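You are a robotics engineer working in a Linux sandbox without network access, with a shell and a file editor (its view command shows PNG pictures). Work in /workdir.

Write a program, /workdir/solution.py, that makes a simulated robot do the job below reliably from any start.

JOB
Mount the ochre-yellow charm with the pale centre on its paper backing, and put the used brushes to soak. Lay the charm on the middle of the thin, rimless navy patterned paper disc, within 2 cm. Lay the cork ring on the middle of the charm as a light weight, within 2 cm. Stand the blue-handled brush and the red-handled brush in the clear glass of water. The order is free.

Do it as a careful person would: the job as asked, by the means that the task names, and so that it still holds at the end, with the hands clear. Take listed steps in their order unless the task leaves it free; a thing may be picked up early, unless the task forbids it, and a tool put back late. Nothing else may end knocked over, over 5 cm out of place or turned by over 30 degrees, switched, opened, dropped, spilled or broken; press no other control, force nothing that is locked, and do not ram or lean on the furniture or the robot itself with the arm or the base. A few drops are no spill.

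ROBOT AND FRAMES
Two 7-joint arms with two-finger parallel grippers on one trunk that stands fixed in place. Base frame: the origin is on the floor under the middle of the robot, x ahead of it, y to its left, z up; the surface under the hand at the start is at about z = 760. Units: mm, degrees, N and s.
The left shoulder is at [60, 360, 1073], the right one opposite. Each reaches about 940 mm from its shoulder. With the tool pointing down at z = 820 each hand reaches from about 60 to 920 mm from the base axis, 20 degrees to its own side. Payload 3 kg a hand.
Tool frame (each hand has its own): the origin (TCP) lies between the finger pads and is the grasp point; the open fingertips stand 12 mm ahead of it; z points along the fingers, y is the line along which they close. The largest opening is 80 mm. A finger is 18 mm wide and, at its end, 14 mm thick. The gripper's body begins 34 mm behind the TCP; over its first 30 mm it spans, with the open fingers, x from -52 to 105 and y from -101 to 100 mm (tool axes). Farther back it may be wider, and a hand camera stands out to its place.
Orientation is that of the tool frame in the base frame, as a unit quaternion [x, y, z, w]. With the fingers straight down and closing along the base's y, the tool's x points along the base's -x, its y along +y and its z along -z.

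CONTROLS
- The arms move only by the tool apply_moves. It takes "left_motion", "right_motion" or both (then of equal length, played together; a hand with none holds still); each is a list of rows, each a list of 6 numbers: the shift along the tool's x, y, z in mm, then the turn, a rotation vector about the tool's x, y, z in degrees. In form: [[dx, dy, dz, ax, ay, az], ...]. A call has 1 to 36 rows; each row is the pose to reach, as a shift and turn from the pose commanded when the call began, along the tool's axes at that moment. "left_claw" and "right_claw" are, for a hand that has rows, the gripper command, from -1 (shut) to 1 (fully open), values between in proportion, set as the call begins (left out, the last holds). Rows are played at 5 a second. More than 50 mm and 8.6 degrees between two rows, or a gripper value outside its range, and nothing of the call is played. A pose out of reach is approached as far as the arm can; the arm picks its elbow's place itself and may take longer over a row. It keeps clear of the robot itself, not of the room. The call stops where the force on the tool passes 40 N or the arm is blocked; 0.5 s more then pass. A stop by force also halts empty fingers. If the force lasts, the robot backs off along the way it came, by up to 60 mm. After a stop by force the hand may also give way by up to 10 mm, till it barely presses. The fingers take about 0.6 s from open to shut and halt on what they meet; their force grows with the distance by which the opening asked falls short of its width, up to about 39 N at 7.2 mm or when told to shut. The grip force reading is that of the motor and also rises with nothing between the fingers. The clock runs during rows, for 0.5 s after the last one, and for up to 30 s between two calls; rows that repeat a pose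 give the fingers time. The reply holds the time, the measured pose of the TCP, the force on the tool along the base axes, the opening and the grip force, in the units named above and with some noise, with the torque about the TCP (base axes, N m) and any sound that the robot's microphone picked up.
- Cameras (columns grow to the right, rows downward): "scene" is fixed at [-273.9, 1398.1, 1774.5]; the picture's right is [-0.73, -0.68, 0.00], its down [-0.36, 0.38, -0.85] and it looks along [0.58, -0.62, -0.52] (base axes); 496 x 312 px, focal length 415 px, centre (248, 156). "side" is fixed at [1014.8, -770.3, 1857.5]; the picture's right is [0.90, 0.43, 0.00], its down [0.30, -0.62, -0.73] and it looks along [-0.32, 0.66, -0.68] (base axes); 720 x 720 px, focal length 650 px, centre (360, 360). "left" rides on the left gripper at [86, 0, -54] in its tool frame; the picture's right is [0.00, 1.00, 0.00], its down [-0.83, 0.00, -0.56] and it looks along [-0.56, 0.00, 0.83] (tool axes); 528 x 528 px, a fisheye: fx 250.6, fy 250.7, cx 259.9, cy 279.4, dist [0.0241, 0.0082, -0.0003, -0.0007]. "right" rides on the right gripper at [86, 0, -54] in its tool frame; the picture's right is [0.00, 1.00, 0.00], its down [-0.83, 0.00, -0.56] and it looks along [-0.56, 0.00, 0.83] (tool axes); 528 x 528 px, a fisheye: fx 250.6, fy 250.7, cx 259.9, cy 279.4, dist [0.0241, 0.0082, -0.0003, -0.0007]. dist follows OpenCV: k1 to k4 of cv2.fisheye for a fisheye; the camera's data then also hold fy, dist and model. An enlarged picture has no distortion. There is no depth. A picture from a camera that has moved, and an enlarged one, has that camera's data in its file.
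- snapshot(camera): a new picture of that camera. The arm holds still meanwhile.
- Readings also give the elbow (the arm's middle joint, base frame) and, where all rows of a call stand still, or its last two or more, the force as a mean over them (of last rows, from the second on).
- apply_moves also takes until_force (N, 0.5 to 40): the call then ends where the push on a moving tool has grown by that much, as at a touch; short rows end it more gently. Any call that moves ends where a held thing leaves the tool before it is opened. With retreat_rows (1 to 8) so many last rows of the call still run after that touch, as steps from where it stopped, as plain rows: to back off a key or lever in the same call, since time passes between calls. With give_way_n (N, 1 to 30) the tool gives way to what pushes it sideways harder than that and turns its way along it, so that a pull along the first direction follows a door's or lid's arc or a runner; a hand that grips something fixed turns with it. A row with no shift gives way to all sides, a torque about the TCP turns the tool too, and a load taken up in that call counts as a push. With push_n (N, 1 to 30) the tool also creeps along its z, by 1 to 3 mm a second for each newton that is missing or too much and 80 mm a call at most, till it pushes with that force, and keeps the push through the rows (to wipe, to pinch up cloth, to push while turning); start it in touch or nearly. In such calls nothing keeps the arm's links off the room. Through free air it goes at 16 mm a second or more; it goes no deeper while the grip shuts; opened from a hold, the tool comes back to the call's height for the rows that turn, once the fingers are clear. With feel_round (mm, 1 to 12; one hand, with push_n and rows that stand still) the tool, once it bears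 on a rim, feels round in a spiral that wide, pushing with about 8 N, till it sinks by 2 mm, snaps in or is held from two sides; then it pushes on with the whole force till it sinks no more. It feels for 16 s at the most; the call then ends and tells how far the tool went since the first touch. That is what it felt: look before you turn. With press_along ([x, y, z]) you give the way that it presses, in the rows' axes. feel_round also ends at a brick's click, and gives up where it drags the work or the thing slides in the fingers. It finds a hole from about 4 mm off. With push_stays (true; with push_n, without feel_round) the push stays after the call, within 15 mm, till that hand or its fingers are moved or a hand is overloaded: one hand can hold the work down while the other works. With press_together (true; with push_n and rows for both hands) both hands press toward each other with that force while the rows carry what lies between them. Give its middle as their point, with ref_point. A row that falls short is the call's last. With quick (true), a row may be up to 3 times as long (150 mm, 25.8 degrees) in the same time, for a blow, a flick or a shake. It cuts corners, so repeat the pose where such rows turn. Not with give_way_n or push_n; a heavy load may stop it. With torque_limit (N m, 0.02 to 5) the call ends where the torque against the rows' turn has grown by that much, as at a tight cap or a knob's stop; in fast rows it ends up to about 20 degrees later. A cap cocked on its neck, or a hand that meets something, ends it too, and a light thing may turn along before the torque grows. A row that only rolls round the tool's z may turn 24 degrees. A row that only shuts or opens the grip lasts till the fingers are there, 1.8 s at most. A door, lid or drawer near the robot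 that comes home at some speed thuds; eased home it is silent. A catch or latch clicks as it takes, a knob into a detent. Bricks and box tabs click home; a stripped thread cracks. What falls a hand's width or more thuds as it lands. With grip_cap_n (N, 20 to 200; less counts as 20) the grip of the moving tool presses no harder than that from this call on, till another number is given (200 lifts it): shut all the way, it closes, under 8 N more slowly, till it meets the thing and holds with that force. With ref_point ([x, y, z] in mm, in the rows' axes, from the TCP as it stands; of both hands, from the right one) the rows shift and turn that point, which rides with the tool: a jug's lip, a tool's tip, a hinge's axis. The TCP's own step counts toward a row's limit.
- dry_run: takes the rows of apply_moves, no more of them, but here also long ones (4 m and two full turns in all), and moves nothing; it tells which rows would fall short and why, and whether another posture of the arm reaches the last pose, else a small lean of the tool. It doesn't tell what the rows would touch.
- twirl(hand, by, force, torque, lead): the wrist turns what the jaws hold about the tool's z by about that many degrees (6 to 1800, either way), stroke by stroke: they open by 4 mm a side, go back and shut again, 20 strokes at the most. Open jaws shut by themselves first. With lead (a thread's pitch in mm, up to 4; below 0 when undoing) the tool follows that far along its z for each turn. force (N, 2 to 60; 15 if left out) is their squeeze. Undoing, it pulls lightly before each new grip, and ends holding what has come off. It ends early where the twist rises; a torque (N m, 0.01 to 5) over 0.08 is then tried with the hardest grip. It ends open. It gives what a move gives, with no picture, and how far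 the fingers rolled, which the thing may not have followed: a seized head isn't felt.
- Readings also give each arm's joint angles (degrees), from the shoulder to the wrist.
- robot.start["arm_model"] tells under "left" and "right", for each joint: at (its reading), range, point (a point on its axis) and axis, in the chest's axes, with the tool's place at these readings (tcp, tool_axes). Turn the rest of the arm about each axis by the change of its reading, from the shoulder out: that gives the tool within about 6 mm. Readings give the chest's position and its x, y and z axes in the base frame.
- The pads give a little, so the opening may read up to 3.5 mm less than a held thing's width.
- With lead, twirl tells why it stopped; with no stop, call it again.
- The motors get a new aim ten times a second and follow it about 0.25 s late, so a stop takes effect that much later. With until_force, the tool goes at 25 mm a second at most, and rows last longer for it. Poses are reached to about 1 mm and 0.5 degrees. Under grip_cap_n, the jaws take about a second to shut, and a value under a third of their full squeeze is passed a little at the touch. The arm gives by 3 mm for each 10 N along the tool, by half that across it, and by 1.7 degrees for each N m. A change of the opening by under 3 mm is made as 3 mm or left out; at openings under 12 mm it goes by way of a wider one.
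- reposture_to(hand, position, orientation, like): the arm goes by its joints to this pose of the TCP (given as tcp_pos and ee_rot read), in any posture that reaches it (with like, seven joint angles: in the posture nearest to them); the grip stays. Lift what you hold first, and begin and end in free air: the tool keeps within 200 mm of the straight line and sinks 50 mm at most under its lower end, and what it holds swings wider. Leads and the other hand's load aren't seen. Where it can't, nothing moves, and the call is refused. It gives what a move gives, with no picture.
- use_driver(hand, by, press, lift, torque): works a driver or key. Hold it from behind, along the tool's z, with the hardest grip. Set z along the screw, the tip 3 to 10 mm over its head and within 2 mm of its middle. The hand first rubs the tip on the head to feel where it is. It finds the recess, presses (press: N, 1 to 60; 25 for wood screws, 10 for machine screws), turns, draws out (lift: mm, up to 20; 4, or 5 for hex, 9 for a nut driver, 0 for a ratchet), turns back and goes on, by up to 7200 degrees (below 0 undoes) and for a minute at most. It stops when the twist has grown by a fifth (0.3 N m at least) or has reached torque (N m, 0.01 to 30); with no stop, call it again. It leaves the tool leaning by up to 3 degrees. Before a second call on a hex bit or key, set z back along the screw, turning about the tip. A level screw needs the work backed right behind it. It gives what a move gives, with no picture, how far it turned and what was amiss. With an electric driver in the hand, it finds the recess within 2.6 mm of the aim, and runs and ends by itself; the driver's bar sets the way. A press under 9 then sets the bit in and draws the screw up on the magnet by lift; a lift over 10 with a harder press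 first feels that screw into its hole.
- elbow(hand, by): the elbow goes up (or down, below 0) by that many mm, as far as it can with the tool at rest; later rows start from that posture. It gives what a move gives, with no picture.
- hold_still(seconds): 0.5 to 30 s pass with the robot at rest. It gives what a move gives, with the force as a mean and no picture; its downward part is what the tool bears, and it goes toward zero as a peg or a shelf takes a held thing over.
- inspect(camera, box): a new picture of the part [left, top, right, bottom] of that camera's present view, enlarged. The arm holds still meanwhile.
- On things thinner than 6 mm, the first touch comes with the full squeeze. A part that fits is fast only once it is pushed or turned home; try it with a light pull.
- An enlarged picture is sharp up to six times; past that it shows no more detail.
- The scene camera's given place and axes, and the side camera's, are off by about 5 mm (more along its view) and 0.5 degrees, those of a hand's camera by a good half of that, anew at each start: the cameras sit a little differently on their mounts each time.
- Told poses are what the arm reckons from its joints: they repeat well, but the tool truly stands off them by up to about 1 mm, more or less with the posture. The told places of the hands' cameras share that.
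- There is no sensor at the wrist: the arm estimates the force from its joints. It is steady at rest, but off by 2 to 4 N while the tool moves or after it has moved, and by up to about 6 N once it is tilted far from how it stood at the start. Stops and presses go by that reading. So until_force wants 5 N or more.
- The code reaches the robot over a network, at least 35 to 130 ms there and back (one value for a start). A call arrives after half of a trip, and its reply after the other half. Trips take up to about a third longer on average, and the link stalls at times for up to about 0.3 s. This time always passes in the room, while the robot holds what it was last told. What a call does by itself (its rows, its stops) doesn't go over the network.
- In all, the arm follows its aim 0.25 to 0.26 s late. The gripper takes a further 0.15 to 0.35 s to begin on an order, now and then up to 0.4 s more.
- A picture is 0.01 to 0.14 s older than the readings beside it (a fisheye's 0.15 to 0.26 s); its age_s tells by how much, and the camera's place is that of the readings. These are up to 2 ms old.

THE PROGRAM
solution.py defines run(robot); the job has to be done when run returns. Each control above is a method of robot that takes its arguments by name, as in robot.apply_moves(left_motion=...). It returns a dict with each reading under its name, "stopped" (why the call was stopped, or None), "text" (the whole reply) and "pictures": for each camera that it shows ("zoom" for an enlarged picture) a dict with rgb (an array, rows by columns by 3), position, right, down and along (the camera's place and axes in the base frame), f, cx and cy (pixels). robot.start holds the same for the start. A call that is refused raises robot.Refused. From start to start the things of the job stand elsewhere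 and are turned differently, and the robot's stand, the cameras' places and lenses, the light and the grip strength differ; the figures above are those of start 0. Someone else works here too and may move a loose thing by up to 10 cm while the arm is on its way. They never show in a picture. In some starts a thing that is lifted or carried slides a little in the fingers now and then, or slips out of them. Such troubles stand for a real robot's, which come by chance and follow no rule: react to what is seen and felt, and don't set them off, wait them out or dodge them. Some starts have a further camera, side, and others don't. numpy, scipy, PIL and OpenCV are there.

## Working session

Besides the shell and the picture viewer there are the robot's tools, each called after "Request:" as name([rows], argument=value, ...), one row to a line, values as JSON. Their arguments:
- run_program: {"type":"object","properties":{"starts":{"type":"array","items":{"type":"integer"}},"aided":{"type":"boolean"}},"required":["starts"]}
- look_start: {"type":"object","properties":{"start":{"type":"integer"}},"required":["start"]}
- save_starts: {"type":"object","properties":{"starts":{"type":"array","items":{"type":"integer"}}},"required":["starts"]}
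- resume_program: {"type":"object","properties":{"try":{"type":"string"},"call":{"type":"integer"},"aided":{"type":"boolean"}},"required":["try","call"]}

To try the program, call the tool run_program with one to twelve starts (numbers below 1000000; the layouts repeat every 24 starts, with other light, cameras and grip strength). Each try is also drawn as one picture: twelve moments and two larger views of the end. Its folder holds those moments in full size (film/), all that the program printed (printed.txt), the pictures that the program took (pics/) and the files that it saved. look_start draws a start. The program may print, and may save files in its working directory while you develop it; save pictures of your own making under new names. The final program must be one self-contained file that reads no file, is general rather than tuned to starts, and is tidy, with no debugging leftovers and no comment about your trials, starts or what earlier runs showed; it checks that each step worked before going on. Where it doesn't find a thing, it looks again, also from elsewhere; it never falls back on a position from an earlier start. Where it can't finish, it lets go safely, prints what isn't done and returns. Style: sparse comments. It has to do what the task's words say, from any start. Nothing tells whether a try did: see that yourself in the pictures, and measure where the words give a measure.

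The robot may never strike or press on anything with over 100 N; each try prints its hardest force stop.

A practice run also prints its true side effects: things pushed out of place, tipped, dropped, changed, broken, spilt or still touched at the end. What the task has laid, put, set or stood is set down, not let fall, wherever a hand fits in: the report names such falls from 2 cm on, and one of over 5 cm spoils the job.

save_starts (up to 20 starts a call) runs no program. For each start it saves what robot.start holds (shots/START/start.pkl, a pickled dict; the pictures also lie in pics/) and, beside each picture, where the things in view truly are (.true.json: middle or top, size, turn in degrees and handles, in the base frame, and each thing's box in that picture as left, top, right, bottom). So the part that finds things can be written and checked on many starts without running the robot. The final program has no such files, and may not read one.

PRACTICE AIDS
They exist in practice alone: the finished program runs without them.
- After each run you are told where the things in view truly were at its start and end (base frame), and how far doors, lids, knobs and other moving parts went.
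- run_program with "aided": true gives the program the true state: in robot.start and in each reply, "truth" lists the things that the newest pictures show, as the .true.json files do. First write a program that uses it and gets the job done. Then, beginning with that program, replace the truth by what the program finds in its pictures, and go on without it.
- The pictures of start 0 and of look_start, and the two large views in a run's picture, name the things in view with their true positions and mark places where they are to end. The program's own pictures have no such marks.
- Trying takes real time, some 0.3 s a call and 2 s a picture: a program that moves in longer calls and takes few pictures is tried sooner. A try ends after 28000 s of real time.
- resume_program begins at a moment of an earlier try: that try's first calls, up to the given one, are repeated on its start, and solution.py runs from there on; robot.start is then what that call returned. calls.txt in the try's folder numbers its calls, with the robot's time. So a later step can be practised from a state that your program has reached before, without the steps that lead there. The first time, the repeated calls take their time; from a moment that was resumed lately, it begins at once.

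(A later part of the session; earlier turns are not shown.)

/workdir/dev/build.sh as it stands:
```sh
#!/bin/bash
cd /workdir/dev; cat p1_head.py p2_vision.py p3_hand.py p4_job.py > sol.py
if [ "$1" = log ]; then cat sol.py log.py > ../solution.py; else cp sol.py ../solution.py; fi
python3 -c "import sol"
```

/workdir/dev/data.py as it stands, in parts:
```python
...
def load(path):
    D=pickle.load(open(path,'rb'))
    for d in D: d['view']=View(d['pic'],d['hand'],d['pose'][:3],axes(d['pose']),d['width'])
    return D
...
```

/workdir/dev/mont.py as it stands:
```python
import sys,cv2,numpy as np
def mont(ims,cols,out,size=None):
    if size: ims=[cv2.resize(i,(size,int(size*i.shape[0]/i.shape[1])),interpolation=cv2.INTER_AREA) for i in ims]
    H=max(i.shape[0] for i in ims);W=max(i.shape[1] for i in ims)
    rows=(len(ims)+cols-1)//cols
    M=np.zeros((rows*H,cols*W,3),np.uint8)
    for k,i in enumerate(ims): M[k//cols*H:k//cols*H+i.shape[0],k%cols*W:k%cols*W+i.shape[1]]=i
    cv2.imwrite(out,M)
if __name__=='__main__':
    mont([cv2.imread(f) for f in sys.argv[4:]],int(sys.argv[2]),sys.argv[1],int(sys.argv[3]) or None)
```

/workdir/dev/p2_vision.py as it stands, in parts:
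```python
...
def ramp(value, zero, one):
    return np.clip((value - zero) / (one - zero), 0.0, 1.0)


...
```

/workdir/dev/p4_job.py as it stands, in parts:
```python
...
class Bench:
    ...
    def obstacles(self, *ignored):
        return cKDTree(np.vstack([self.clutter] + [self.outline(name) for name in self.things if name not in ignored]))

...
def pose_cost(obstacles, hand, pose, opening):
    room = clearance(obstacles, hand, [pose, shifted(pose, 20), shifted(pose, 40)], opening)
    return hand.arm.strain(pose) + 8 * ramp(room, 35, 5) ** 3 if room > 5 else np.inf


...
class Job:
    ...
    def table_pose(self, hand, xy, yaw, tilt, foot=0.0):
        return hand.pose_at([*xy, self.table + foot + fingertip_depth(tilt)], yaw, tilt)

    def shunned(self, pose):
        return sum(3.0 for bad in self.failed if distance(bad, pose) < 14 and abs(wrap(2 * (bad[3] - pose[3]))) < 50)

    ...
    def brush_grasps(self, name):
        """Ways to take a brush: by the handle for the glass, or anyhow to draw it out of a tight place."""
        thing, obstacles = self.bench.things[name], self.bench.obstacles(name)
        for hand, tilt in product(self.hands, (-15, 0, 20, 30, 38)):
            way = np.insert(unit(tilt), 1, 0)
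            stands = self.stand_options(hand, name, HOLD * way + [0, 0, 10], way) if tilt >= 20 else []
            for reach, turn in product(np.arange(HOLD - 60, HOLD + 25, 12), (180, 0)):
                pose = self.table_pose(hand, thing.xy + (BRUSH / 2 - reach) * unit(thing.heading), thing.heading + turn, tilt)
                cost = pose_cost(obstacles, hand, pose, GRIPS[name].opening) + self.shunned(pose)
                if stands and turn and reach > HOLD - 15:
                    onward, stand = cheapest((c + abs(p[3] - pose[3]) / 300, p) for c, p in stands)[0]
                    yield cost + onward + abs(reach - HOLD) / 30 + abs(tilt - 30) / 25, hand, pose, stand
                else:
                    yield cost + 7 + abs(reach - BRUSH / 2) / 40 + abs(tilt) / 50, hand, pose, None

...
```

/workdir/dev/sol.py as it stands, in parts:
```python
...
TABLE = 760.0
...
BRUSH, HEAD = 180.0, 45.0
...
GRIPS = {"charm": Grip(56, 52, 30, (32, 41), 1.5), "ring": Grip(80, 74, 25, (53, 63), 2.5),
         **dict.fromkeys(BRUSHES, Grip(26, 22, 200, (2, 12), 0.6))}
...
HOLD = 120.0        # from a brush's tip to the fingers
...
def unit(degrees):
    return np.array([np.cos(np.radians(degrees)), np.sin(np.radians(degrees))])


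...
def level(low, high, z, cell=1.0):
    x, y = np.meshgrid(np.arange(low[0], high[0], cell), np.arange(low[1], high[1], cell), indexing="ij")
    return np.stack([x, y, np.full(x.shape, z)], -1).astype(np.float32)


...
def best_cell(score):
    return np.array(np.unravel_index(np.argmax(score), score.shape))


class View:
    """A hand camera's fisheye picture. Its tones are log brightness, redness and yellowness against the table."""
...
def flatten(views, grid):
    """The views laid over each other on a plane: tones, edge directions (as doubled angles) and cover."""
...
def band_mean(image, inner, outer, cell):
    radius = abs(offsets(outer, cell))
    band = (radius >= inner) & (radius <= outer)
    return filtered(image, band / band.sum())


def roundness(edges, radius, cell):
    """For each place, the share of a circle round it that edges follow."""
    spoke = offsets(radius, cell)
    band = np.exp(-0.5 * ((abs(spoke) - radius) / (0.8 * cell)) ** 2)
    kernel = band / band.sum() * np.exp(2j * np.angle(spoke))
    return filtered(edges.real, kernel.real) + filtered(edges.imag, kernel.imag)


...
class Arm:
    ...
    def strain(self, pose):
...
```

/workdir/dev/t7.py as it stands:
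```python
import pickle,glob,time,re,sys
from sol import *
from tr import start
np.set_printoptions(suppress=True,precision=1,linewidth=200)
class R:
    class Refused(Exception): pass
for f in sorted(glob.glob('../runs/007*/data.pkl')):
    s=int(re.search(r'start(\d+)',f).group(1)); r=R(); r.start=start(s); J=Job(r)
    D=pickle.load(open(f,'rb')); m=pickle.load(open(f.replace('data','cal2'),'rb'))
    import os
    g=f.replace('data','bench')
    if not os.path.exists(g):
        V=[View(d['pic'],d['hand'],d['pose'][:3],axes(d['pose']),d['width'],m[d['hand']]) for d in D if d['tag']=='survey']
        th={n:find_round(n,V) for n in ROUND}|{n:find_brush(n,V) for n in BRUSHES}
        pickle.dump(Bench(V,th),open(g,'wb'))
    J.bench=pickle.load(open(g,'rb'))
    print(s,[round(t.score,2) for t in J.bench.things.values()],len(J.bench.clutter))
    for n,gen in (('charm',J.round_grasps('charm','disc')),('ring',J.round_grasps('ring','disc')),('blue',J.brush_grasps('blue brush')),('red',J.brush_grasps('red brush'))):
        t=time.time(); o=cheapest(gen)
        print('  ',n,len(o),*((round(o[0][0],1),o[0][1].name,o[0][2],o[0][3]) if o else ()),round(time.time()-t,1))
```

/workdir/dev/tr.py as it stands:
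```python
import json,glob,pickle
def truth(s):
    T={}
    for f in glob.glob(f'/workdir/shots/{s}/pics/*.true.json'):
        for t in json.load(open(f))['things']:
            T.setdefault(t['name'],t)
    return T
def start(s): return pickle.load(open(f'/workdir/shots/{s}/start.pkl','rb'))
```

```bash
cd /workdir/dev && python3 - <<'E'
s=open('p4_job.py').read()
old=s[s.index("            for reach, turn in product(np.arange(HOLD - 60"):s.index("                if stands and turn and reach > HOLD - 15:")]
new='''            for reach, turn, skew in product(np.arange(HOLD - 60, HOLD + 25, 12), (180, 0), (0, -10, 10, -20, 20)):
                xy = thing.xy + (BRUSH / 2 - reach) * unit(thing.heading)
                pose = self.table_pose(hand, xy, thing.heading + turn + skew, tilt)
                swung = [*xy, TABLE + 4] + np.outer(np.linspace(reach - BRUSH, reach, 19), [*unit(thing.heading + skew), 0])
                cost = (pose_cost(obstacles, hand, pose, GRIPS[name].opening) + self.shunned(pose)
                        + abs(skew) / 10 * (1 + 3 * ramp(obstacles.query(swung, distance_upper_bound=15)[0].min(), 15, 3)))
'''
s=s.replace(old,new)
s=s.replace("""    return hand.arm.strain(pose) + 8 * ramp(room, 35, 5) ** 3 if room > 5 else np.inf""",
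"""    crossing = 2 * ramp(-hand.side * pose[1], 0, 400)
    return hand.arm.strain(pose) + crossing + 8 * ramp(room, 35, 5) ** 3 if room > 5 else np.inf""")
open('p4_job.py','w').write(s)
E
./build.sh log; python3 t7.py
```

```text
11 [0.83, 0.88, 0.9, 0.67, 0.97, 0.99] 211276
   charm 124 0.3 right [674.3  -7.5 772.  150.    0. ] [616.  -16.2 774.  150.    0. ] 4.1
   ring 100 2.9 left [476.4 383.9 773.4 -20.   15. ] [616.  -16.2 776.4 -20.   15. ] 4.3
   blue 602 2.2 left [ 492.5 -274.1  773.9 -177.7   30. ] [ 405.  -108.5  886.1 -180.   -38. ] 4.2
   red 538 2.1 left [ 306.3 -236.7  773.9  -92.6   30. ] [ 420.4 -135.2  886.1 -120.   -38. ] 4.0
14 [0.93, 0.8, 0.92, 0.73, 0.96, 0.98] 167630
   charm 145 0.4 left [648.9  69.  772.  -80.    0. ] [767.5  54.3 774.  -80.    0. ] 2.6
   ring 331 2.5 right [403.  228.6 773.4 170.   15. ] [767.5  54.3 776.4 180.   15. ] 2.8
   blue 147 8.6 right [707.4 -49.1 773.4  -8.1 -15. ] None 3.6
   red 776 1.5 left [506.5 131.1 773.9 -12.3  30. ] [ 431.4 -216.   886.1 -120.   -38. ] 3.9
15 [0.85, 0.86, 0.87, 0.65, 0.95, 0.98] 135443
   charm 72 1.4 right [789.9  -6.8 773.4 170.   15. ] [708.4 -66.4 775.4  90.   15. ] 2.3
   ring 371 1.1 right [497.3 163.5 772.   80.    0. ] [708.4 -66.4 775.   80.    0. ] 2.9
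   blue 103 8.7 right [ 756.5 -119.7  773.7  176.4   20. ] None 4.1
   red 536 2.5 left [610.  139.6 773.9  84.3  30. ] [ 582.6 -177.6  886.1 -105.   -38. ] 3.8
18 [0.92, 0.74, 0.88, 0.72, 0.97, 0.98] 200515
   charm 209 0.7 left [579.3 168.2 773.4 -30.   15. ] [580.1  56.5 775.4 -30.   15. ] 2.6
   ring 383 1.2 left [451.6 163.7 773.4 -30.   15. ] [580.1  56.5 776.4 -30.   15. ] 3.3
   blue 140 2.1 left [649.9 -34.4 773.8  86.5  38. ] [ 292.3  -98.1  886.9 -180.   -30. ] 4.0
   red 556 2.5 right [ 512.  -194.7  773.9  -71.9   30. ] [ 297.6 -113.5  886.1  210.   -38. ] 4.1
20 [0.89, 0.8, 0.89, 0.68, 0.96, 0.97] 91185
   charm 61 1.6 left [760.8 119.3 773.4 -70.  -15. ] [868.1 187.8 775.4 -20.  -15. ] 2.4
   ring 157 1.8 left [ 553.2  513.7  773.4 -100.   -15. ] [868.1 187.8 776.4 -20.  -15. ] 3.2
   blue 524 2.5 right [ 675.1 -109.9  773.7  -98.7   20. ] [ 573.2 -290.1  885.    90.   -48. ] 4.3
   red 781 0.4 right [570.5  -1.3 773.9  26.   30. ] [ 573.2 -288.8  886.1   90.   -38. ] 3.6
22 [0.91, 0.86, 0.86, 0.71, 0.98, 0.97] 98059
   charm 13 6.0 right [870.1 -47.1 773.9 190.   33. ] [840.7  12.4 775.9 190.   33. ] 1.7
   ring 97 2.6 left [ 619.6  346.8  773.8 -100.    25. ] [ 840.7   12.4  776.8 -190.    25. ] 2.2
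   blue 237 4.1 right [795.5 -99.5 773.7 103.8  20. ] [ 709.1 -349.8  885.   105.   -48. ] 3.5
   red 509 0.8 right [ 609.2 -209.9  773.9  -92.1   30. ] [ 732.1 -351.7  886.1   60.   -38. ] 3.5
4 [0.88, 0.95, 0.89, 0.7, 0.97, 0.96] 300907
   charm 175 0.5 left [ 606.4   87.2  772.  -130.     0. ] [ 653.  112.  774. -130.    0.] 5.1
   ring 283 2.7 right [323.7 344.9 772.  120.    0. ] [653. 112. 775. 120.   0.] 5.8
   blue 55 8.9 right [ 544.9 -110.2  773.8   92.1   38. ] None 4.1
   red 736 2.3 left [ 375.4  -86.2  773.9 -149.6   30. ] [ 344.8 -336.9  886.1 -150.   -38. ] 4.5
9 [0.9, 0.86, 0.91, 0.65, 0.96, 0.99] 133748
   charm 13 3.4 left [ 877.4   74.9  773.9 -180.    33. ] [ 773.7  -25.1  775.9 -160.    33. ] 2.6
   ring 149 1.7 left [ 572.6  388.3  773.4 -130.   -15. ] [773.7 -25.1 776.4 -70.  -15. ] 3.6
   blue 9 7.6 right [ 734.8 -307.1  773.7 -103.    20. ] [ 657.6 -187.9  885.    75.   -48. ] 4.0
   red 416 7.7 right [ 564.5 -120.5  772.   -12.6    0. ] None 3.7
```

Request:
run_program(starts=[0], aided=true)

```text
start 0: the program ran to its end; ended at 391 s after 204 calls; force stops 0; side effects: none; picture: runs/008_start0/film.png
truly, at the start (base frame, mm): ochre-inked charm middle [721.0, 152.0, 764.0], turned -21.0 degrees; navy backing disc middle [713.0, 236.0, 761.0], turned -52.0 degrees; cork ring middle [512.0, 173.0, 766.0], turned -122.0 degrees; flat glue brush middle [605.0, 109.0, 764.0], turned 97.0 degrees; water glass top [566.0, -188.0, 766.0], turned 89.0 degrees; charm stand middle [995.0, 960.0, 849.0], turned 75.0 degrees; paint brush middle [391.0, -143.0, 764.0], turned -124.0 degrees; rinsing glass middle [566.0, -188.0, 803.0], turned 89.0 degrees; finished flower charm middle [743.0, 321.0, 764.0], turned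 -62.0 degrees; ink-stained scrap paper middle [703.0, 165.0, 760.0], its own corners [[630.0, 248.0, 760.0], [629.0, 82.0, 763.0], [775.0, 82.0, 760.0], [776.0, 247.0, 763.0]], 100% lying open; felt-faced presser middle [730.0, -135.0, 792.0], turned -90.0 degrees; heat tool switch middle [680.0, -355.0, 814.0], slid to 0.0 (shut 0.0, open 10.0); craft heat tool middle [680.0, -331.0, 786.0], turned -90.0 degrees; lid middle [775.0, -55.0, 830.0], turned -90.0 degrees; punch lever middle [723.0, 585.0, 870.0], turned to -18.0 degrees (shut -18.0, open 8.0); rose pendant middle [769.0, -220.0, 761.0], turned -82.0 degrees
truly, at the end (base frame, mm): ochre-inked charm middle [719.0, 245.0, 764.0], turned -23.0 degrees; navy backing disc middle [712.0, 237.0, 761.0], turned -52.0 degrees; cork ring middle [717.0, 238.0, 775.0], turned -127.0 degrees; flat glue brush middle [559.0, -212.0, 841.0], turned 76.0 degrees; water glass top [566.0, -188.0, 766.0], turned 89.0 degrees; charm stand middle [995.0, 960.0, 849.0], turned 75.0 degrees; paint brush middle [565.0, -162.0, 843.0], turned -70.0 degrees; finished flower charm middle [743.0, 321.0, 764.0], turned -62.0 degrees; twine loop middle [770.0, 346.0, 761.0]; twine loop middle [764.0, 348.0, 761.0]; twine knot middle [783.0, 368.0, 763.0], turned -90.0 degrees; ink-stained scrap paper middle [702.0, 166.0, 760.0], its own corners [[629.0, 250.0, 760.0], [628.0, 84.0, 763.0], [774.0, 82.0, 760.0], [775.0, 248.0, 763.0]], 100% lying open; sepia-inked charm middle [909.0, 252.0, 768.0], turned -99.0 degrees; violet-inked charm middle [911.0, 310.0, 768.0], turned -78.0 degrees; keys drawer middle [1054.0, 269.0, 914.0], slid to 0.0 (shut 0.0, open 88.0); red backing disc middle [888.0, 190.0, 764.0], turned -70.0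 degrees
truly, parts that move: heat tool switch slides from 0 (shut) to 10 (open) mm: 0 at the start, 0 to 0 on the way, 0 at the end; punch lever turns from -18 (shut) to 8 (open) degrees: -18 at the start, -18 to -18 on the way, -18 at the end; punch ram slides from -18 (shut) to 8 (open) mm: -17.6 at the start, -17.6 to -17.6 on the way, -17.6 at the end; punch drawer slides from 0 (shut) to 135 (open) mm: 0 at the start, 0 to 0 on the way, 0 at the end; buttons drawer slides from 0 (shut) to 88 (open) mm: 0 at the start, 0 to 0 on the way, 0 at the end; spare drawer slides from 0 (shut) to 88 (open) mm: 0 at the start, 0 to 0 on the way, 0 at the end; curing lamp button slides from 0 (shut) to 3 (open) mm: -0 at the start, -0 to -0 on the way, -0 at the end; keys drawer slides from 0 (shut) to 88 (open) mm: 0 at the start, 0 to 0 on the way, 0 at the end
                                                                                                                                                                                                                                                                                                                                                                                                                                                                                                                                                                                                                                                                                                                                                                                                                                                                                                                                                                                                                                                                                                                                                                                                                                                                                                                                                                                                                                                                                                                                                                                       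                                                                                                                                                                                                                                                                                                                                                                                                                                                                                                                                                                                                                                                                                                                                                                                                                                                                                                                                                                                                           .
```

```bash
cd /workdir && cut -c1-170 runs/008_start0/printed.txt | sed 's/array//g; s/  */ /g' | sed -n '27,200p'
```

```text
 36 right [ 740. -130. 1059.6 50. 10. ] err [-0.6 0. -0.4 0.2 0. ] w 80.0 [ 18 41 4 59 -8 89 -28] 
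 37 right [ 740. -130. 1040. 50. 10.] err [-0.6 -0.2 0.5 0.1 -0. ] w 80.0 [ 17 41 5 61 -8 87 -28] 
 look 8 
 41 right [ 790. -80. 1040.6 185. 25. ] err [ 0. -0.6 -0.9 -0.1 -0.2] w 80.0 [ 5 34 22 84 -28 42 -147] 
 42 right [ 790. -80. 1030. 185. 25.] err [ 0.2 0.1 0.4 -0.1 -0.2] w 80.0 [ 5 35 21 84 -28 41 -147] 
 look 9 
 45 right [ 790.2 -79.7 1060. 184.9 24.8] err [ 0.3 -0.3 -0.1 0. 0. ] w 80.0 [ 5 34 22 82 -27 45 -148] 
 46 right [ 560. -60. 1060. 150. 25.] err [-0.2 -0.1 -0.1 0.3 0.2] w 80.0 [ 15 2 21 121 -32 50 -95] 
 look 10 
 49 right [ 430. -170. 1059.9 80. 30. ] err [-0.5 0.3 0.8 0.2 -0. ] w 80.0 [ 14 -10 21 130 -17 82 -40] 
 50 right [ 430. -170. 1040. 80. 30.] err [ 0.1 -0.5 -0.1 -0.4 -0.1] w 80.0 [ 14 -8 22 131 -18 79 -38] 
 look 11 
survey 760.5 {'charm': (([720.4, 142.8]), 72, 0.89), 'disc': (([714.8, 235.6]), 0, 0.72), 'ring': (([513.5, 173.1]), 0, 0.87), 'glass': (([ 567. , -18
 53 right [ 430. -170.5 1080. 79.6 29.9] err [0.5 0.9 0. 0.1 0.2] w 80.0 [ 14 -11 21 128 -17 85 -40] 
 54 right [ 400. -560. 1080. -20. 20.] err [-0.2 -0.7 -0.3 -0.1 -0.1] w 80.0 [-18 -15 -10 131 -5 84 -6] 
plan left [720.4 142.8 772.5 -90. 0. ] [714.8 235.6 774.5 -90. 0. ]
 57 left [ 720.4 142.8 1080.5 -90. 0. ] err [ 1. 0.8 -1. 0.3 0.2] w 56.2 [ 2 28 21 79 -10 74 -66] 
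 58 left [720.4 142.8 872.5 -90. 0. ] err [-0.4 -0.4 0.2 -0.1 -0.1] w 56.2 [ 2 41 20 92 -17 50 -62] 
 look 12 
 spot charm (([720.3, 142.7]), 69, 0.0, 0.93) true [721.0, 152.0, 764.0] yaw -21.0 tilt 0
 61 left [720.3 142.7 812.5 -90. 0. ] err [-0. -0.4 -0. -0.2 -0.3] w 56.2 [ 3 47 18 90 -18 46 -62] 
 look 13 
 spot charm (([720.3, 142.6]), 69, 0.0, 0.93) true [721.0, 152.0, 764.0] yaw -21.0 tilt 0
 64 left [720.3 142.7 778.5 -90. 0. ] err [ 0.3 0.5 -0.1 -0.1 0. ] w 56.2 [ 4 50 17 90 -19 43 -61] 
 65 left [720.3 142.7 760.5 -90. 0. ] err [ 0.7 0.2 13.3 0.4 -0. ] w 56.2 [ 4 51 17 89 -19 43 -60] STOP
 touch None 1.3
 66 left [720.3 142.7 775.3 -90. 0. ] err [-0.8 0.1 -0.8 -0.1 0.4] w 56.2 [ 4 51 17 89 -20 43 -61] 
 grip 0 36.3
 69 left [720.3 142.7 808.8 -90. 0. ] err [-0.3 0.1 0.3 -0.1 0. ] w 36.3 [ 3 47 18 91 -18 45 -61] 
 70 left [720. 142.8 819.5 -90.1 0. ] err [0. 0.1 0.5 0. 0. ] w 36.3 [ 3 46 18 91 -18 46 -62] 
 71 left [714.8 210.6 819.5 -90. 0. ] err [ 0.3 0.4 -0.5 -0.1 -0.3] w 36.3 [ -4 42 18 98 -17 43 -67] 
 look 14 charm true [718.0, 220.0, 808.0] yaw -21.0 tilt 1
 spot disc (([714.2, 235. ]), 0, 0.0, 0.78) true [712.0, 236.0, 761.0] yaw -52.0 tilt 1
 74 left [714.2 235. 819.5 -90. 0. ] err [-0.5 -0. 0.1 -0.1 0. ] w 36.3 [ -5 41 18 99 -18 42 -68] 
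 75 left [714.2 235. 780.5 -90. 0. ] err [ 0.4 -0. 0.2 -0.1 0. ] w 36.3 [ -4 46 16 98 -19 39 -68] 
 76 left [714.2 235. 762.5 -90. 0. ] err [ 0.6 0.2 12.6 -0.1 0. ] w 36.3 [ -4 46 16 98 -19 39 -68] STOP
 touch charm 0.6
 grip 52 52.3
 79 left [714.8 235.2 815.1 -90.1 0. ] err [-0.2 -0.6 0.3 0.4 0.4] w 52.3 [ -5 42 17 99 -18 42 -68] 
 80 left [714.6 234.6 880. -89.7 0.4] err [0.2 0.6 0. 0. 0. ] w 52.3 [ -6 35 19 99 -15 48 -69] 
 81 left [714. 184.8 880. -89.7 20. ] err [ 0.4 0.5 -0.2 -0.2 -0.4] w 52.3 [ 10 40 12 90 -30 62 -54] 
 look 15 
 spot disc None true [712.0, 236.0, 760.0] yaw -52.0 tilt 1
 spot charm (([716.6, 235.5]), 69, 0.0, 0.95) true [718.0, 244.0, 764.0] yaw -21.0 tilt 1
plan left [513.5 173.1 773.9 -50. 15. ] [716.6 235.5 784.4 -50. 15. ]
 85 left [513.5 173.1 879.9 -50. 15. ] err [-0.4 -0.5 0.7 -0. 0.1] w 80.0 [ 10 15 14 129 -13 52 -16] 
 86 left [513.5 173.1 873.9 -50. 15. ] err [-0.3 -0.4 0.2 -0. 0.2] w 80.0 [ 10 15 14 129 -13 51 -16] 
 look 16 
 spot ring (([513.6, 173. ]), 0, 0.0, 0.89) true [512.0, 173.0, 766.0] yaw -122.0 tilt 0
 89 left [513.6 173. 813.9 -50. 15. ] err [ 0.4 -0.2 -0.1 0. -0.3] w 80.0 [ 11 23 12 129 -17 43 -13] 
 look 17 
 spot ring (([513.8, 173.1]), 0, 0.0, 0.88) true [512.0, 173.0, 766.0] yaw -122.0 tilt 0
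 92 left [513.6 173. 779.9 -50. 15. ] err [-0.5 -0.3 0.4 -0. 0.2] w 80.0 [ 12 28 11 127 -19 40 -12] 
 93 left [513.6 173. 761.9 -50. 15. ] err [ 0.1 -0.1 12.7 -0. 0.2] w 80.0 [ 12 29 10 127 -19 40 -11] STOP
 touch None 0.7
 94 left [513.6 173. 777.1 -50. 15. ] err [ 0.1 0.1 -0.2 0. -0.3] w 80.0 [ 12 28 11 128 -19 39 -11] 
 grip 0 58.9
 97 left [513.6 173. 809.6 -50. 15. ] err [-0. 0.1 -0.1 -0. 0.1] w 58.9 [ 12 24 12 128 -17 43 -13] 
 98 left [513.6 173.1 829.4 -50. 15.1] err [-0.3 -0.2 -0.1 0.1 0.1] w 58.9 [ 11 21 12 129 -16 46 -14] 
 99 left [741.3 206. 829.4 -50. 15. ] err [-0.6 0.4 -0.6 0. -0.2] w 58.9 [ 9 51 8 75 -16 67 -27] 
 look 18 ring true [740.0, 207.0, 818.0] yaw -122.0 tilt 0
 spot charm (([716.8, 235.8]), 69, 0.0, 0.94) true [718.0, 244.0, 764.0] yaw -21.0 tilt 1
 spot disc None true [712.0, 236.0, 760.0] yaw -52.0 tilt 1
 102 left [716.8 235.8 829.4 -50. 15. ] err [ 0.8 -0.2 -0. 0.2 0.2] w 58.5 [ 7 46 8 85 -16 63 -28] 
 103 left [716.8 235.8 790.4 -50. 15. ] err [ 0.4 0.3 -0. 0.1 -0.3] w 58.5 [ 7 49 7 85 -17 59 -27] 
 104 left [716.8 235.8 772.4 -50. 15. ] err [-0.4 0.2 13.3 -0.1 -0.2] w 58.5 [ 7 50 7 85 -17 58 -27] STOP
 touch ring 1.3
 grip 74 73.7
 107 left [716.7 236. 825.7 -50.1 14.9] err [-0.5 0.3 -0.1 0. 0. ] w 73.7 [ 7 45 8 86 -16 62 -28] 
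 108 left [716.2 236.3 880. -50.1 14.9] err [ 0. -0.4 -0.2 0. -0.2] w 73.7 [ 6 40 8 86 -16 66 -29] 
 109 left [749.6 197.1 880. -50.1 20. ] err [-0.1 -0.3 -0.9 -0.1 0.4] w 73.7 [ 12 54 7 63 -17 82 -28] 
 look 19 
 spot disc None true [712.0, 236.0, 761.0] yaw -52.0 tilt 0
 spot charm None true [718.0, 244.0, 764.0] yaw -22.0 tilt 0
 spot ring (([717.7, 236.5]), 0, 8.0, 0.92) true [716.0, 237.0, 775.0] yaw -126.0 tilt 0
plan left [609.7 79.3 774.4 -83.4 30. ] [ 559. -218.4 886.7 -105. -38. ]
 113 left [609.7 79.3 879.4 -83.4 30. ] err [ 0.5 0.1 0.8 -0. -0.3] w 25.7 [ 23 37 12 94 -30 74 -34] 
 114 left [609.7 79.3 874.4 -83.4 30. ] err [-0.7 -0.3 -0.6 0.1 0.2] w 25.7 [ 24 38 12 93 -31 74 -34] 
 look 20 
 spot blue brush (([606.5, 109. ]), 97, 0.0, 0.99) true [605.0, 109.0, 764.0] yaw 97.0 tilt 0
 117 left [609.9 79.2 814.4 -83.4 30. ] err [0.1 0.4 0.3 0.1 0.1] w 25.7 [ 24 43 11 93 -32 69 -31] 
 look 21 
 spot blue brush (([606.6, 108.3]), 97, 0.0, 0.99) true [605.0, 109.0, 764.0] yaw 97.0 tilt 0
 120 left [609.9 79.2 780.4 -83.4 30. ] err [ 0.3 0.3 -0. 0.1 0.1] w 25.7 [ 25 47 10 92 -33 66 -30] 
 121 left [609.9 79.2 762.4 -83.4 30. ] err [ 1.2 -0.7 13.6 -0.2 -0.1] w 25.4 [ 25 48 10 91 -33 66 -30] STOP
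 touch None 1.6
 122 left [609.9 79.2 776.6 -83.4 30. ] err [-0.4 0.4 -0.8 -0.2 -0.1] w 25.7 [ 24 48 10 92 -33 66 -30] 
 grip 0 5.5
 125 left [609.9 79.2 811. -83.4 30. ] err [-0.3 0.1 0.4 -0.2 0.2] w 5.5 [ 24 44 10 93 -33 68 -31] 
 look 22 blue brush true [607.0, 108.0, 800.0] yaw 97.0 tilt 1
 gauge 1.1 [96.3 0. 68.2] 29.9 err [-0.4 -1.2 0.3] -0.7
 128 left [609.6 79.4 985.6 -83.6 30.2] err [ 0.6 -0.1 -0.3 -0.2 0. ] w 5.5 [ 24 29 13 90 -28 84 -39] 
 129 left [ 560.3 -213.5 985.6 -105. -15. ] err [ 1.2 -0.2 0.7 0.1 -0.2] w 5.5 [ 25 43 30 77 -9 56 -54] 
 look 23 blue brush true [565.0, -201.0, 958.0] yaw 75.0 tilt 45
 spot glass (([ 567. , -189.7]), 0, 0.0, 0.46) true [566.0, -188.0, 803.0] yaw 89.0 tilt 0
 132 left [ 560.3 -213.5 986.4 -105. -38.1] err [ 0.1 0.2 0.4 -0. 0.3] w 5.5 [ 10 44 44 89 8 39 -70] 
 look 24 blue brush true [561.0, -212.0, 955.0] yaw 76.0 tilt 67
 gauge 0.5 [96. 0. 68.7] 30.1 err [-0.8 -1.3 2.1] 0.9
 135 left [ 560.5 -214. 980.8 -105. -38.1] err [ 0.2 -0.2 -0.6 0. 0. ] w 5.5 [ 10 45 44 89 7 38 -71] 
 136 left [ 560.5 -214. 886.8 -105. -38.1] err [-0.6 -0.1 0.4 0. -0.4] w 5.5 [ 11 53 42 90 6 30 -75] 
 137 left [ 560.5 -214. 868.8 -105. -38.1] err [-0.7 -0.5 11.8 0. -0.3] w 5.5 [ 12 54 42 90 6 30 -75] STOP
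 touch blue brush -0.2
 grip 22 21.4
 140 left [ 567.7 -187. 915.9 -105. -38.4] err [-0.6 -0.6 0.5 0. 0. ] w 21.4 [ 6 49 44 94 7 32 -76] 
 141 left [ 567.1 -187.6 1080. -105. -38.4] err [ 0.1 -1.1 0. 0. 0. ] w 21.4 [ 4 37 49 88 10 48 -69] 
 143 left [ 400. 560. 1080. 20. 20.] err [ 0.3 -0.3 0.3 -0.1 -0.1] w 21.4 [-51 -16 21 131 2 84 -13] 
 144 right [ 632.9 -155.2 1079.7 -20.1 20. ] err [ 0.1 0.7 0.3 0. -0.1] w 80.0 [ 6 21 12 87 8 88 36] 
 145 right [ 632.9 -155.2 1000. -20.1 20. ] err [-0.9 -0.9 -0.4 0. 0. ] w 80.0 [ 6 24 12 95 8 78 35] 
 look 25 
 148 right [ 595. -258.5 1000. -20.1 20. ] err [ 0.2 0.1 -0.2 0. 0.2] w 80.0 [ 0 14 8 109 8 75 26] 
 look 26 
 spot glass (([ 568.9, -187.8]), 0, 0.0, 0.68) true [566.0, -188.0, 803.0] yaw 89.0 tilt 0
standing {'blue brush': (([ 573.9, -162.8, 768. ]), ([ 547.3, -263.2, 915. ]))}
plan right [ 409.3 -117.1 774.4 56. 30. ] [ 574.5 -158.5 886.7 105. -38. ]
 152 right [ 409.3 -117.1 999.9 56. 30. ] err [ 0.3 -0.2 0. 0.1 -0.3] w 26.1 [ 14 1 24 126 -9 82 -14] 
 153 right [ 409.3 -117.1 874.4 56. 30. ] err [-0.6 -0.6 0.2 -0. 0.2] w 26.1 [ 15 15 23 130 -16 66 -6] 
 look 27 
 spot red brush (([ 391.7, -142.5]), -124, 0.0, 0.99) true [391.0, -143.0, 764.0] yaw -124.0 tilt 0
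 156 right [ 408.4 -117.7 814.4 56. 30. ] err [ 0.5 0.7 -0.3 -0. 0.2] w 26.1 [ 17 23 21 130 -20 60 -3] 
 look 28 
 spot red brush (([ 391.5, -142.2]), -124, 0.0, 0.99) true [391.0, -143.0, 764.0] yaw -124.0 tilt 0
 159 right [ 408.4 -117.7 780.4 56. 30. ] err [-0.2 -0.3 -0.4 -0. 0.1] w 26.1 [ 17 28 20 129 -22 56 -1] 
 160 right [ 408.4 -117.7 762.4 56. 30. ] err [-0.2 -0.2 12.7 -0.1 0. ] w 26.1 [ 18 29 19 129 -22 56 -1] STOP
 touch None 0.7
 161 right [ 408.4 -117.7 775.7 56. 30. ] err [-0.3 -0.3 -0.6 -0.1 -0.3] w 26.1 [ 18 29 19 129 -23 55 0] 
 grip 0 5.5
 164 right [ 408.4 -117.7 810.1 56. 30. ] err [ 0.5 0.2 0.2 -0. 0.1] w 5.5 [ 17 24 21 130 -20 59 -3] 
 look 29 red brush true [391.0, -143.0, 798.0] yaw -124.0 tilt 1
 gauge 0.8 [97.9 -0. 68.4] 29.5 err [1.6 1.4 1.1] -0.4
 167 right [ 408.9 -117.5 1002. 56. 30.1] err [-0.7 0. -0.6 -0. 0. ] w 5.5 [ 15 1 24 126 -9 82 -13] 
 168 right [ 575.8 -163.1 1002. 105. -15. ] err [ 0. 1. 0.3 -0. 0.1] w 5.5 [ 6 5 12 123 18 52 -98] 
 169 right [ 575.8 -163.1 987. 105. -15. ] err [ 0. -0.5 -0.4 -0. 0.1] w 5.5 [ 6 7 12 124 18 50 -99] 
 look 30 red brush true [579.0, -176.0, 957.0] yaw -75.0 tilt 44
 spot glass None true [566.0, -188.0, 803.0] yaw 89.0 tilt 0
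 172 right [ 556. -139.5 986.5 105. 30. ] err [ 0.4 0.4 0.1 0.1 -0.3] w 5.5 [ 20 10 13 119 -34 65 -54] 
 173 right [ 556. -139.5 950. 105. 30. ] err [-0.5 -0.2 0.3 0.1 -0.2] w 5.5 [ 20 14 12 120 -36 62 -51] 
 look 31 red brush true [563.0, -169.0, 938.0] yaw -75.0 tilt 1
 spot glass None true [566.0, -188.0, 803.0] yaw 89.0 tilt 0
 176 right [ 555.5 -139.6 1030. 105.1 29.8] err [-0.8 0.2 0.2 0.1 0.2] w 5.5 [ 20 7 13 117 -32 70 -57] 
 177 right [ 469. -163. 1030. 105.1 30. ] err [-0. 0.3 -0.2 -0. 0.3] w 5.5 [ 21 -7 15 134 -29 68 -55] 
 look 32 red brush true [477.0, -192.0, 1018.0] yaw -75.0 tilt 1
 spot glass (([ 567.3, -191.6]), 0, 0.0, 0.61) true [566.0, -188.0, 803.0] yaw 89.0 tilt 0
 180 right [ 575.8 -163.1 1029.7 105. -38.5] err [ 0.5 -0.2 -0.3 -0.3 -0. ] w 5.5 [ 13 6 -3 120 44 65 -118] 
 181 right [ 575.8 -163.1 987. 105. -38.5] err [-0.2 0.2 -0.4 0.1 -0.2] w 5.5 [ 13 10 -2 122 46 61 -122] 
 look 33 red brush true [575.0, -162.0, 954.0] yaw -75.0 tilt 68
 gauge 0.5 [97.7 -0. 68.8] 29.7 err [ 0.6 -1.1 1.7] 0.4
 184 right [ 574.3 -167.4 982.2 105. -38.5] err [ 0.1 0.5 0.4 0.1 -0.2] w 5.5 [ 13 10 -2 122 46 61 -123] 
 185 right [ 574.3 -167.4 888.2 105. -38.5] err [-0.2 -0.9 -0.2 0.2 0.2] w 5.5 [ 12 20 -1 123 51 53 -131] 
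 186 right [ 574.3 -167.4 870.2 105. -38.5] err [ 0.1 -0.4 11.9 0.2 0.2] w 5.5 [ 12 20 0 123 51 53 -132] STOP
 touch red brush -0.1
 grip 22 22.2
 189 right [ 581.8 -194.7 917.4 105.2 -38.3] err [-0.4 0. -0.3 -0.1 0. ] w 22.2 [ 10 17 -2 122 48 58 -130] 
 190 right [ 581.4 -194.7 1000. 105.1 -38.3] err [ 0. -0.4 0.5 -0.1 -0.1] w 22.2 [ 10 8 -3 121 44 64 -123] 
 191 right [ 501.2 -157.7 1000. 105.1 20. ] err [-0.4 -0.2 -0.1 -0.2 0.1] w 22.2 [ 22 -2 9 132 -22 58 -61] 
 look 34 
 194 right [ 607.6 -129.2 1000. 104.9 20. ] err [0.4 0.7 0.3 0. 0.1] w 22.2 [ 21 15 8 110 -24 63 -64] 
 look 35 
 spot glass (([ 564.7, -188. ]), 0, 0.0, 0.52) true [566.0, -188.0, 803.0] yaw 89.0 tilt 0
standing {'blue brush': (([ 574.7, -168. , 768. ]), ([ 546.3, -262.9, 918.3])), 'red brush': (([ 584.7, -203. , 768. ]), ([ 547.9, -115.6, 921. ])
 197 right [ 607.8 -128.6 1080. 104.9 20.1] err [-0.3 -0.3 0.3 0. -0.3] w 22.2 [ 20 10 9 104 -22 72 -68] 
 199 right [ 400. -560. 1080. -20. 20.] err [ 0. 0. -0.3 0.1 0. ] w 22.2 [-10 -15 -18 131 -7 84 -4] 
 200 left [ 764.7 253.5 1080.3 19.9 20. ] err [-9.5 7.1 -0.7 0. -0.1] w 21.4 [ -5 56 31 33 -14 112 34] 
 201 left [764.7 253.5 880. 19.9 20. ] err [-0.3 0.4 0.3 0. -0.1] w 21.4 [-6 58 22 59 -9 84 31] 
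 look 36 
 spot disc None true [712.0, 237.0, 761.0] yaw -52.0 tilt 0
 spot charm None true [719.0, 245.0, 764.0] yaw -23.0 tilt 3
 spot ring (([718.6, 237.7]), 0, 8.0, 0.92) true [717.0, 238.0, 775.0] yaw -127.0 tilt 3
make_way: the left arm fell short of a pose
All done.
cpu 40
 
```

View /workdir/runs/008_start0/film.png

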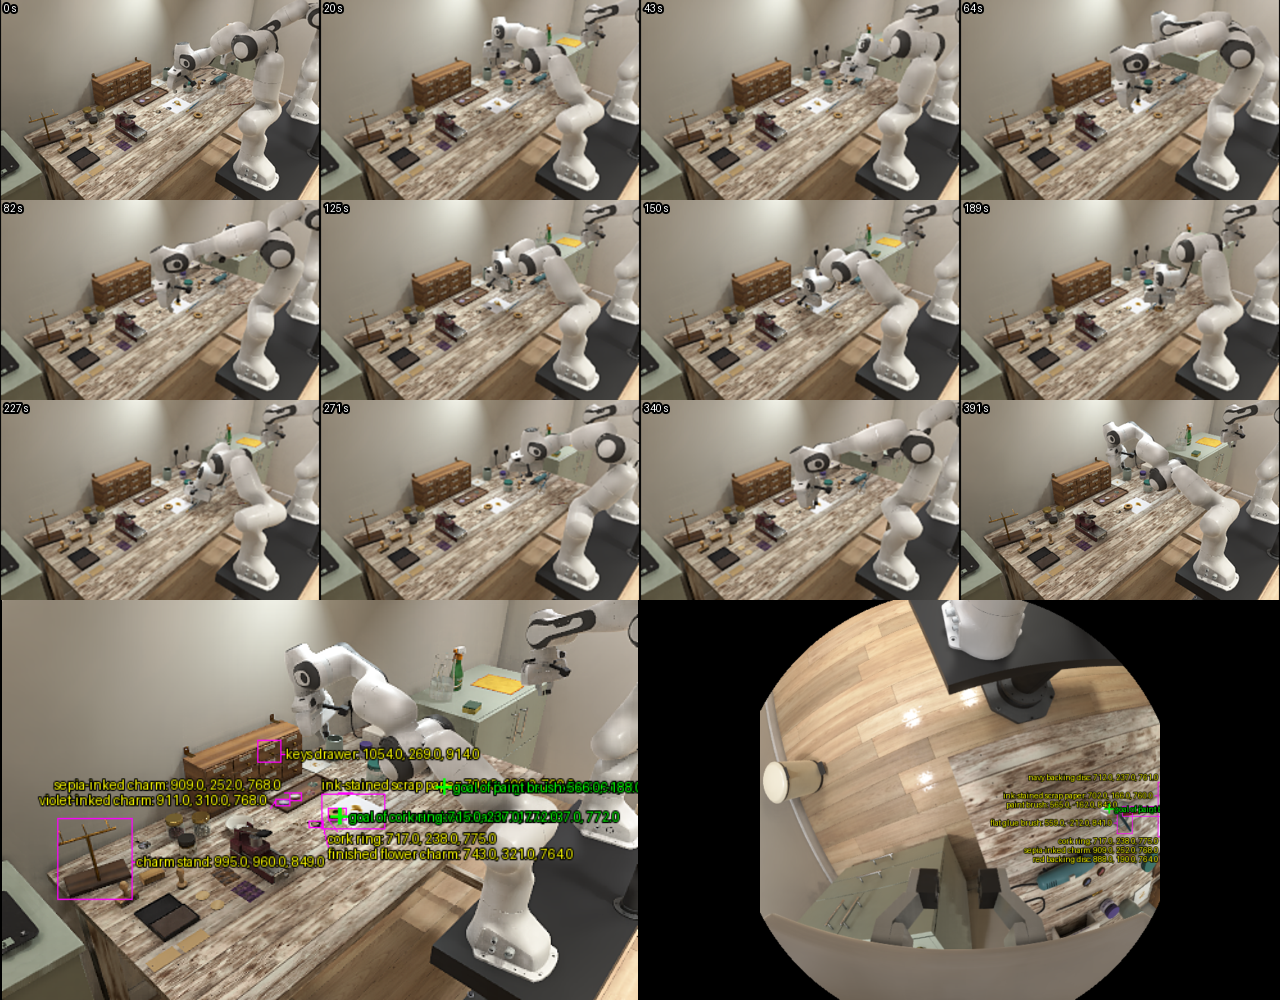

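```bash
cd /workdir && ls runs/008_start0/pics | grep png | sed -n '20,40p' | tr '\n' ' '; cd dev; P=(../runs/008_start0/pics/*.png); python3 mont.py m.png 3 528 ${P[23]} ${P[24]} ${P[30]} ${P[31]} ${P[33]} ${P[34]}; cat $(ls ../runs/008_start0/pics/*.json | head -1) | head -c 600
```

```text
104_left.png 110_left.png 113_left.png 125_left.png 136_left.png 142_left.png 145_left.png 154_left.png 159_left.png 162_left.png 177_right.png 181_right.png 186_right.png 190_right.png 198_right.png 204_right.png 208_right.png 213_right.png 217_right.png 228_right.png 231_right.png {"position": [496.6, 289.0, 1044.4], "right": [-0.001, 1.0, -0.0004], "down": [0.8262, 0.0011, 0.5634], "along": [0.5634, 0.0003, -0.8261], "f": 250.6, "cx": 259.9, "cy": 279.4, "fy": 250.7, "dist": [0.0241, 0.0082, -0.0003, -0.0007], "model": "fisheye", "age_s": 0.199}
```

View /workdir/dev/m.png

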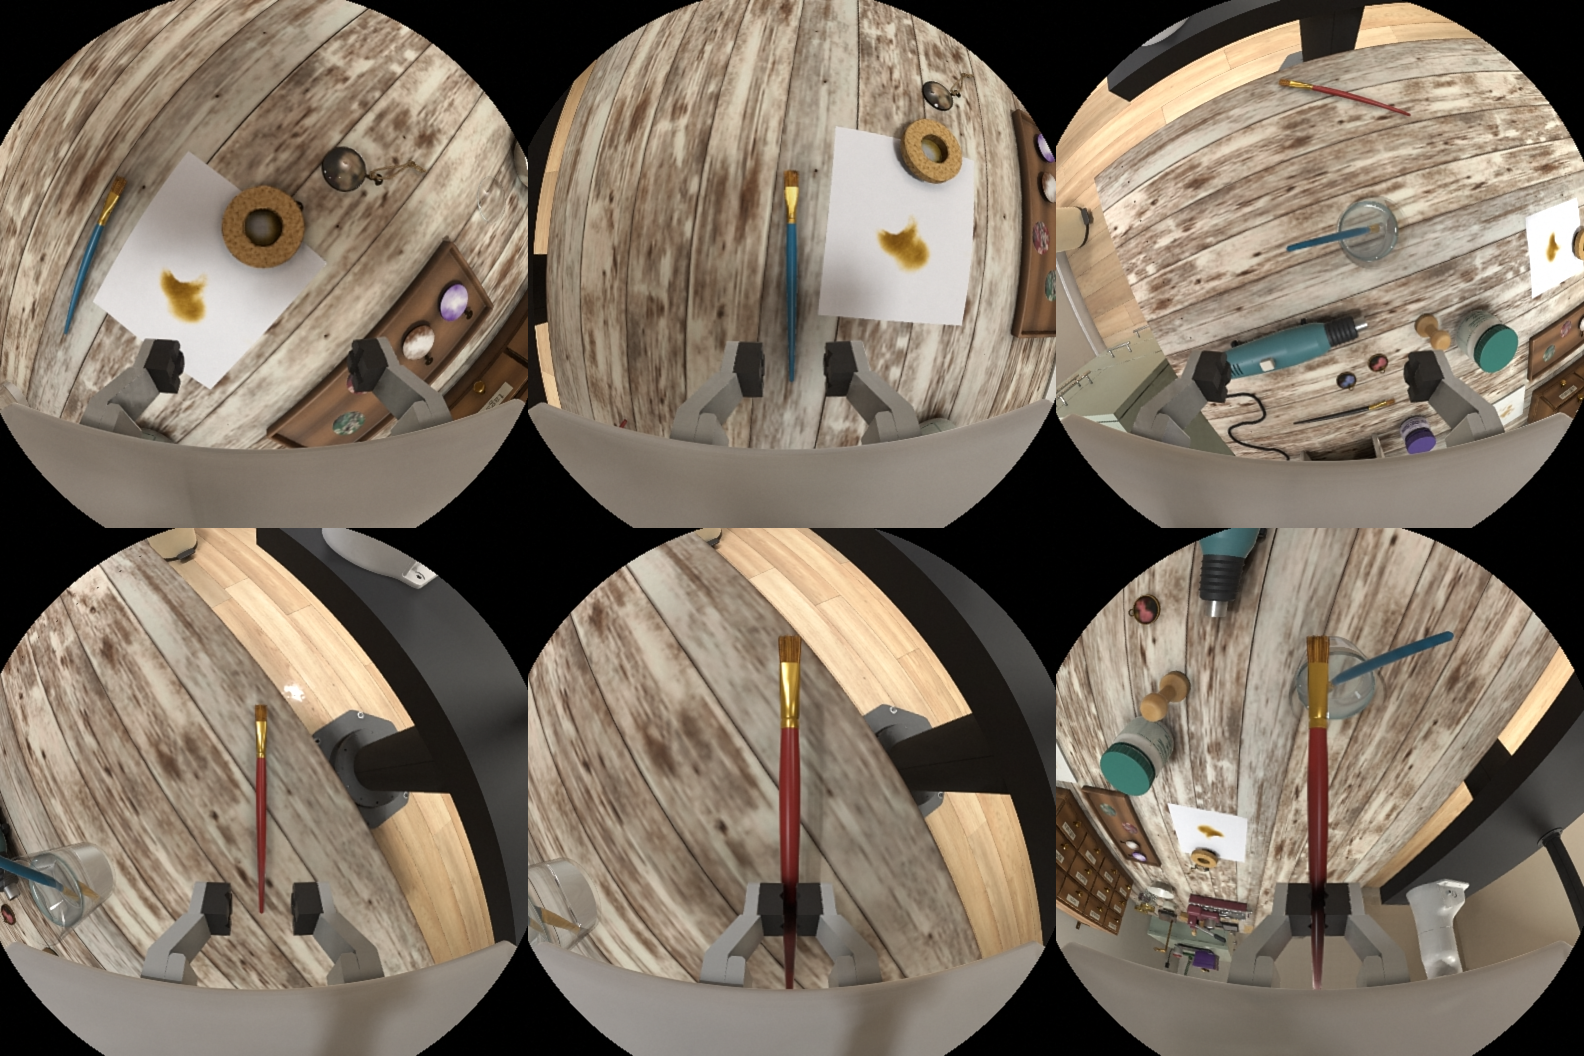

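```bash
cd /workdir/dev && cat > lk.py <<'E'
import pickle,glob,json,os
from sol import *
np.set_printoptions(suppress=True,precision=2,linewidth=200)
N={'charm': 'ochre-inked charm', 'disc': 'navy backing disc', 'ring': 'cork ring', 'glass': 'rinsing glass', 'blue brush': 'flat glue brush', 'red brush': 'paint brush'}
def looks(run):
    d=glob.glob(f'/workdir/runs/{run}')[0]
    D=pickle.load(open(d+'/looks.pkl','rb'))
    P=[p for p in sorted(glob.glob(d+'/pics/*.png'),key=lambda p:int(os.path.basename(p).split('_')[0])) if not os.path.basename(p).startswith('000_')]
    for x,p in zip(D,P): x['file']=p
    if len(P)!=len(D): print('mismatch',run,len(P),len(D))
    return D
def view(x):
    pic=json.load(open(x['file'][:-4]+'.json')); pic['rgb']=cv2.imread(x['file'])[...,::-1]
    return View(pic,x['hand'],x['pos'],x['rot'],x['width'],x['mount'])
if __name__=='__main__':
    import sys
    from mont import mont
    D=looks(sys.argv[1]); I=list(map(int,sys.argv[2:]))
    mont([cv2.imread(D[i]['file']) for i in I],min(3,len(I)),'m.png')
E
cat > t10.py <<'E'
from lk import *
D=looks('008_start0')
for I in ([23],[25],[26],[30],[31],[32],[34],[35]):
    V=[view(D[i]) for i in I]; c=np.array(D[I[0]]['truth']['rinsing glass']['centre'][:2])
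    out=[]
    for h,r in ((55,31.5),(85,33),(85,34),(85,35),(85,36),(85,37),(6,31),(1,34)):
        g=level(c-60,c+60,TABLE+h); t,e,_=flatten(V,g)
        R=roundness(e,r,1.0)[50:71,50:71]; out.append((round(float(R.max()),2),*(best_cell(R)-10).tolist()))
        if h==55:
            light,red,yellow=np.moveaxis(t,-1,0)
            grey = ramp(np.hypot(red + 0.05, yellow + 0.03), 0.2, 0.12)
            darker, cooler = (band_mean(tone, 37, 48, 1) - band_mean(tone, 0, 30, 1) for tone in (light, np.clip(red, -0.1, 0.06)))
            q=np.array([band_mean(grey,10,30,1)[60,60],darker[60,60],cooler[60,60]])
    print(I,q,out)
E
python3 t10.py; python3 lk.py 008_start0 23 31 32 33 34 35
```

```text
[23] [0.64 0.15 0.03] [(0.51, 2, -2), (0.39, 10, 6), (0.35, 10, 6), (0.3, 8, 6), (0.26, 2, -4), (0.21, 1, -2), (0.39, 3, -3), (0.4, 2, -4)]
[25] [0.89 0.13 0.06] [(0.68, 3, -1), (0.42, 0, 0), (0.44, 2, 0), (0.43, 2, 0), (0.39, 2, -2), (0.36, 2, -3), (0.52, 1, -3), (0.57, -1, -10)]
[26] [0.93 0.16 0.06] [(0.69, 3, 1), (0.46, 0, 1), (0.51, 1, -2), (0.48, 1, -1), (0.41, 0, -1), (0.33, 0, 1), (0.53, 6, 4), (0.58, 7, 9)]
[30] [0.6  0.11 0.04] [(0.4, -3, 0), (0.27, -7, -3), (0.31, -10, -5), (0.26, -5, -3), (0.23, 0, 2), (0.25, -1, 3), (0.25, -10, 8), (0.26, -10, 10)]
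[31] [0.62 0.19 0.02] [(0.31, 2, 0), (0.23, 4, 0), (0.2, 1, -1), (0.22, 0, 0), (0.21, 4, -10), (0.21, 5, -10), (0.25, -10, 5), (0.23, 3, 5)]
[32] [ 0.92 -0.1   0.08] [(0.61, 3, 2), (0.41, 1, -2), (0.46, 3, -1), (0.46, -1, -1), (0.47, 1, 0), (0.4, 1, 0), (0.75, 10, 3), (0.64, 10, 2)]
[34] [0.82 0.19 0.04] [(0.58, 3, 1), (0.42, 2, -3), (0.4, 0, -2), (0.43, 0, -1), (0.39, 1, 0), (0.27, 2, 1), (0.46, 7, 3), (0.5, 4, 6)]
[35] [0.78 0.16 0.06] [(0.53, -1, 1), (0.34, 3, -3), (0.28, -5, -2), (0.24, -5, -2), (0.28, -2, 0), (0.28, -2, 0), (0.41, -3, 0), (0.42, -9, -4)]
```

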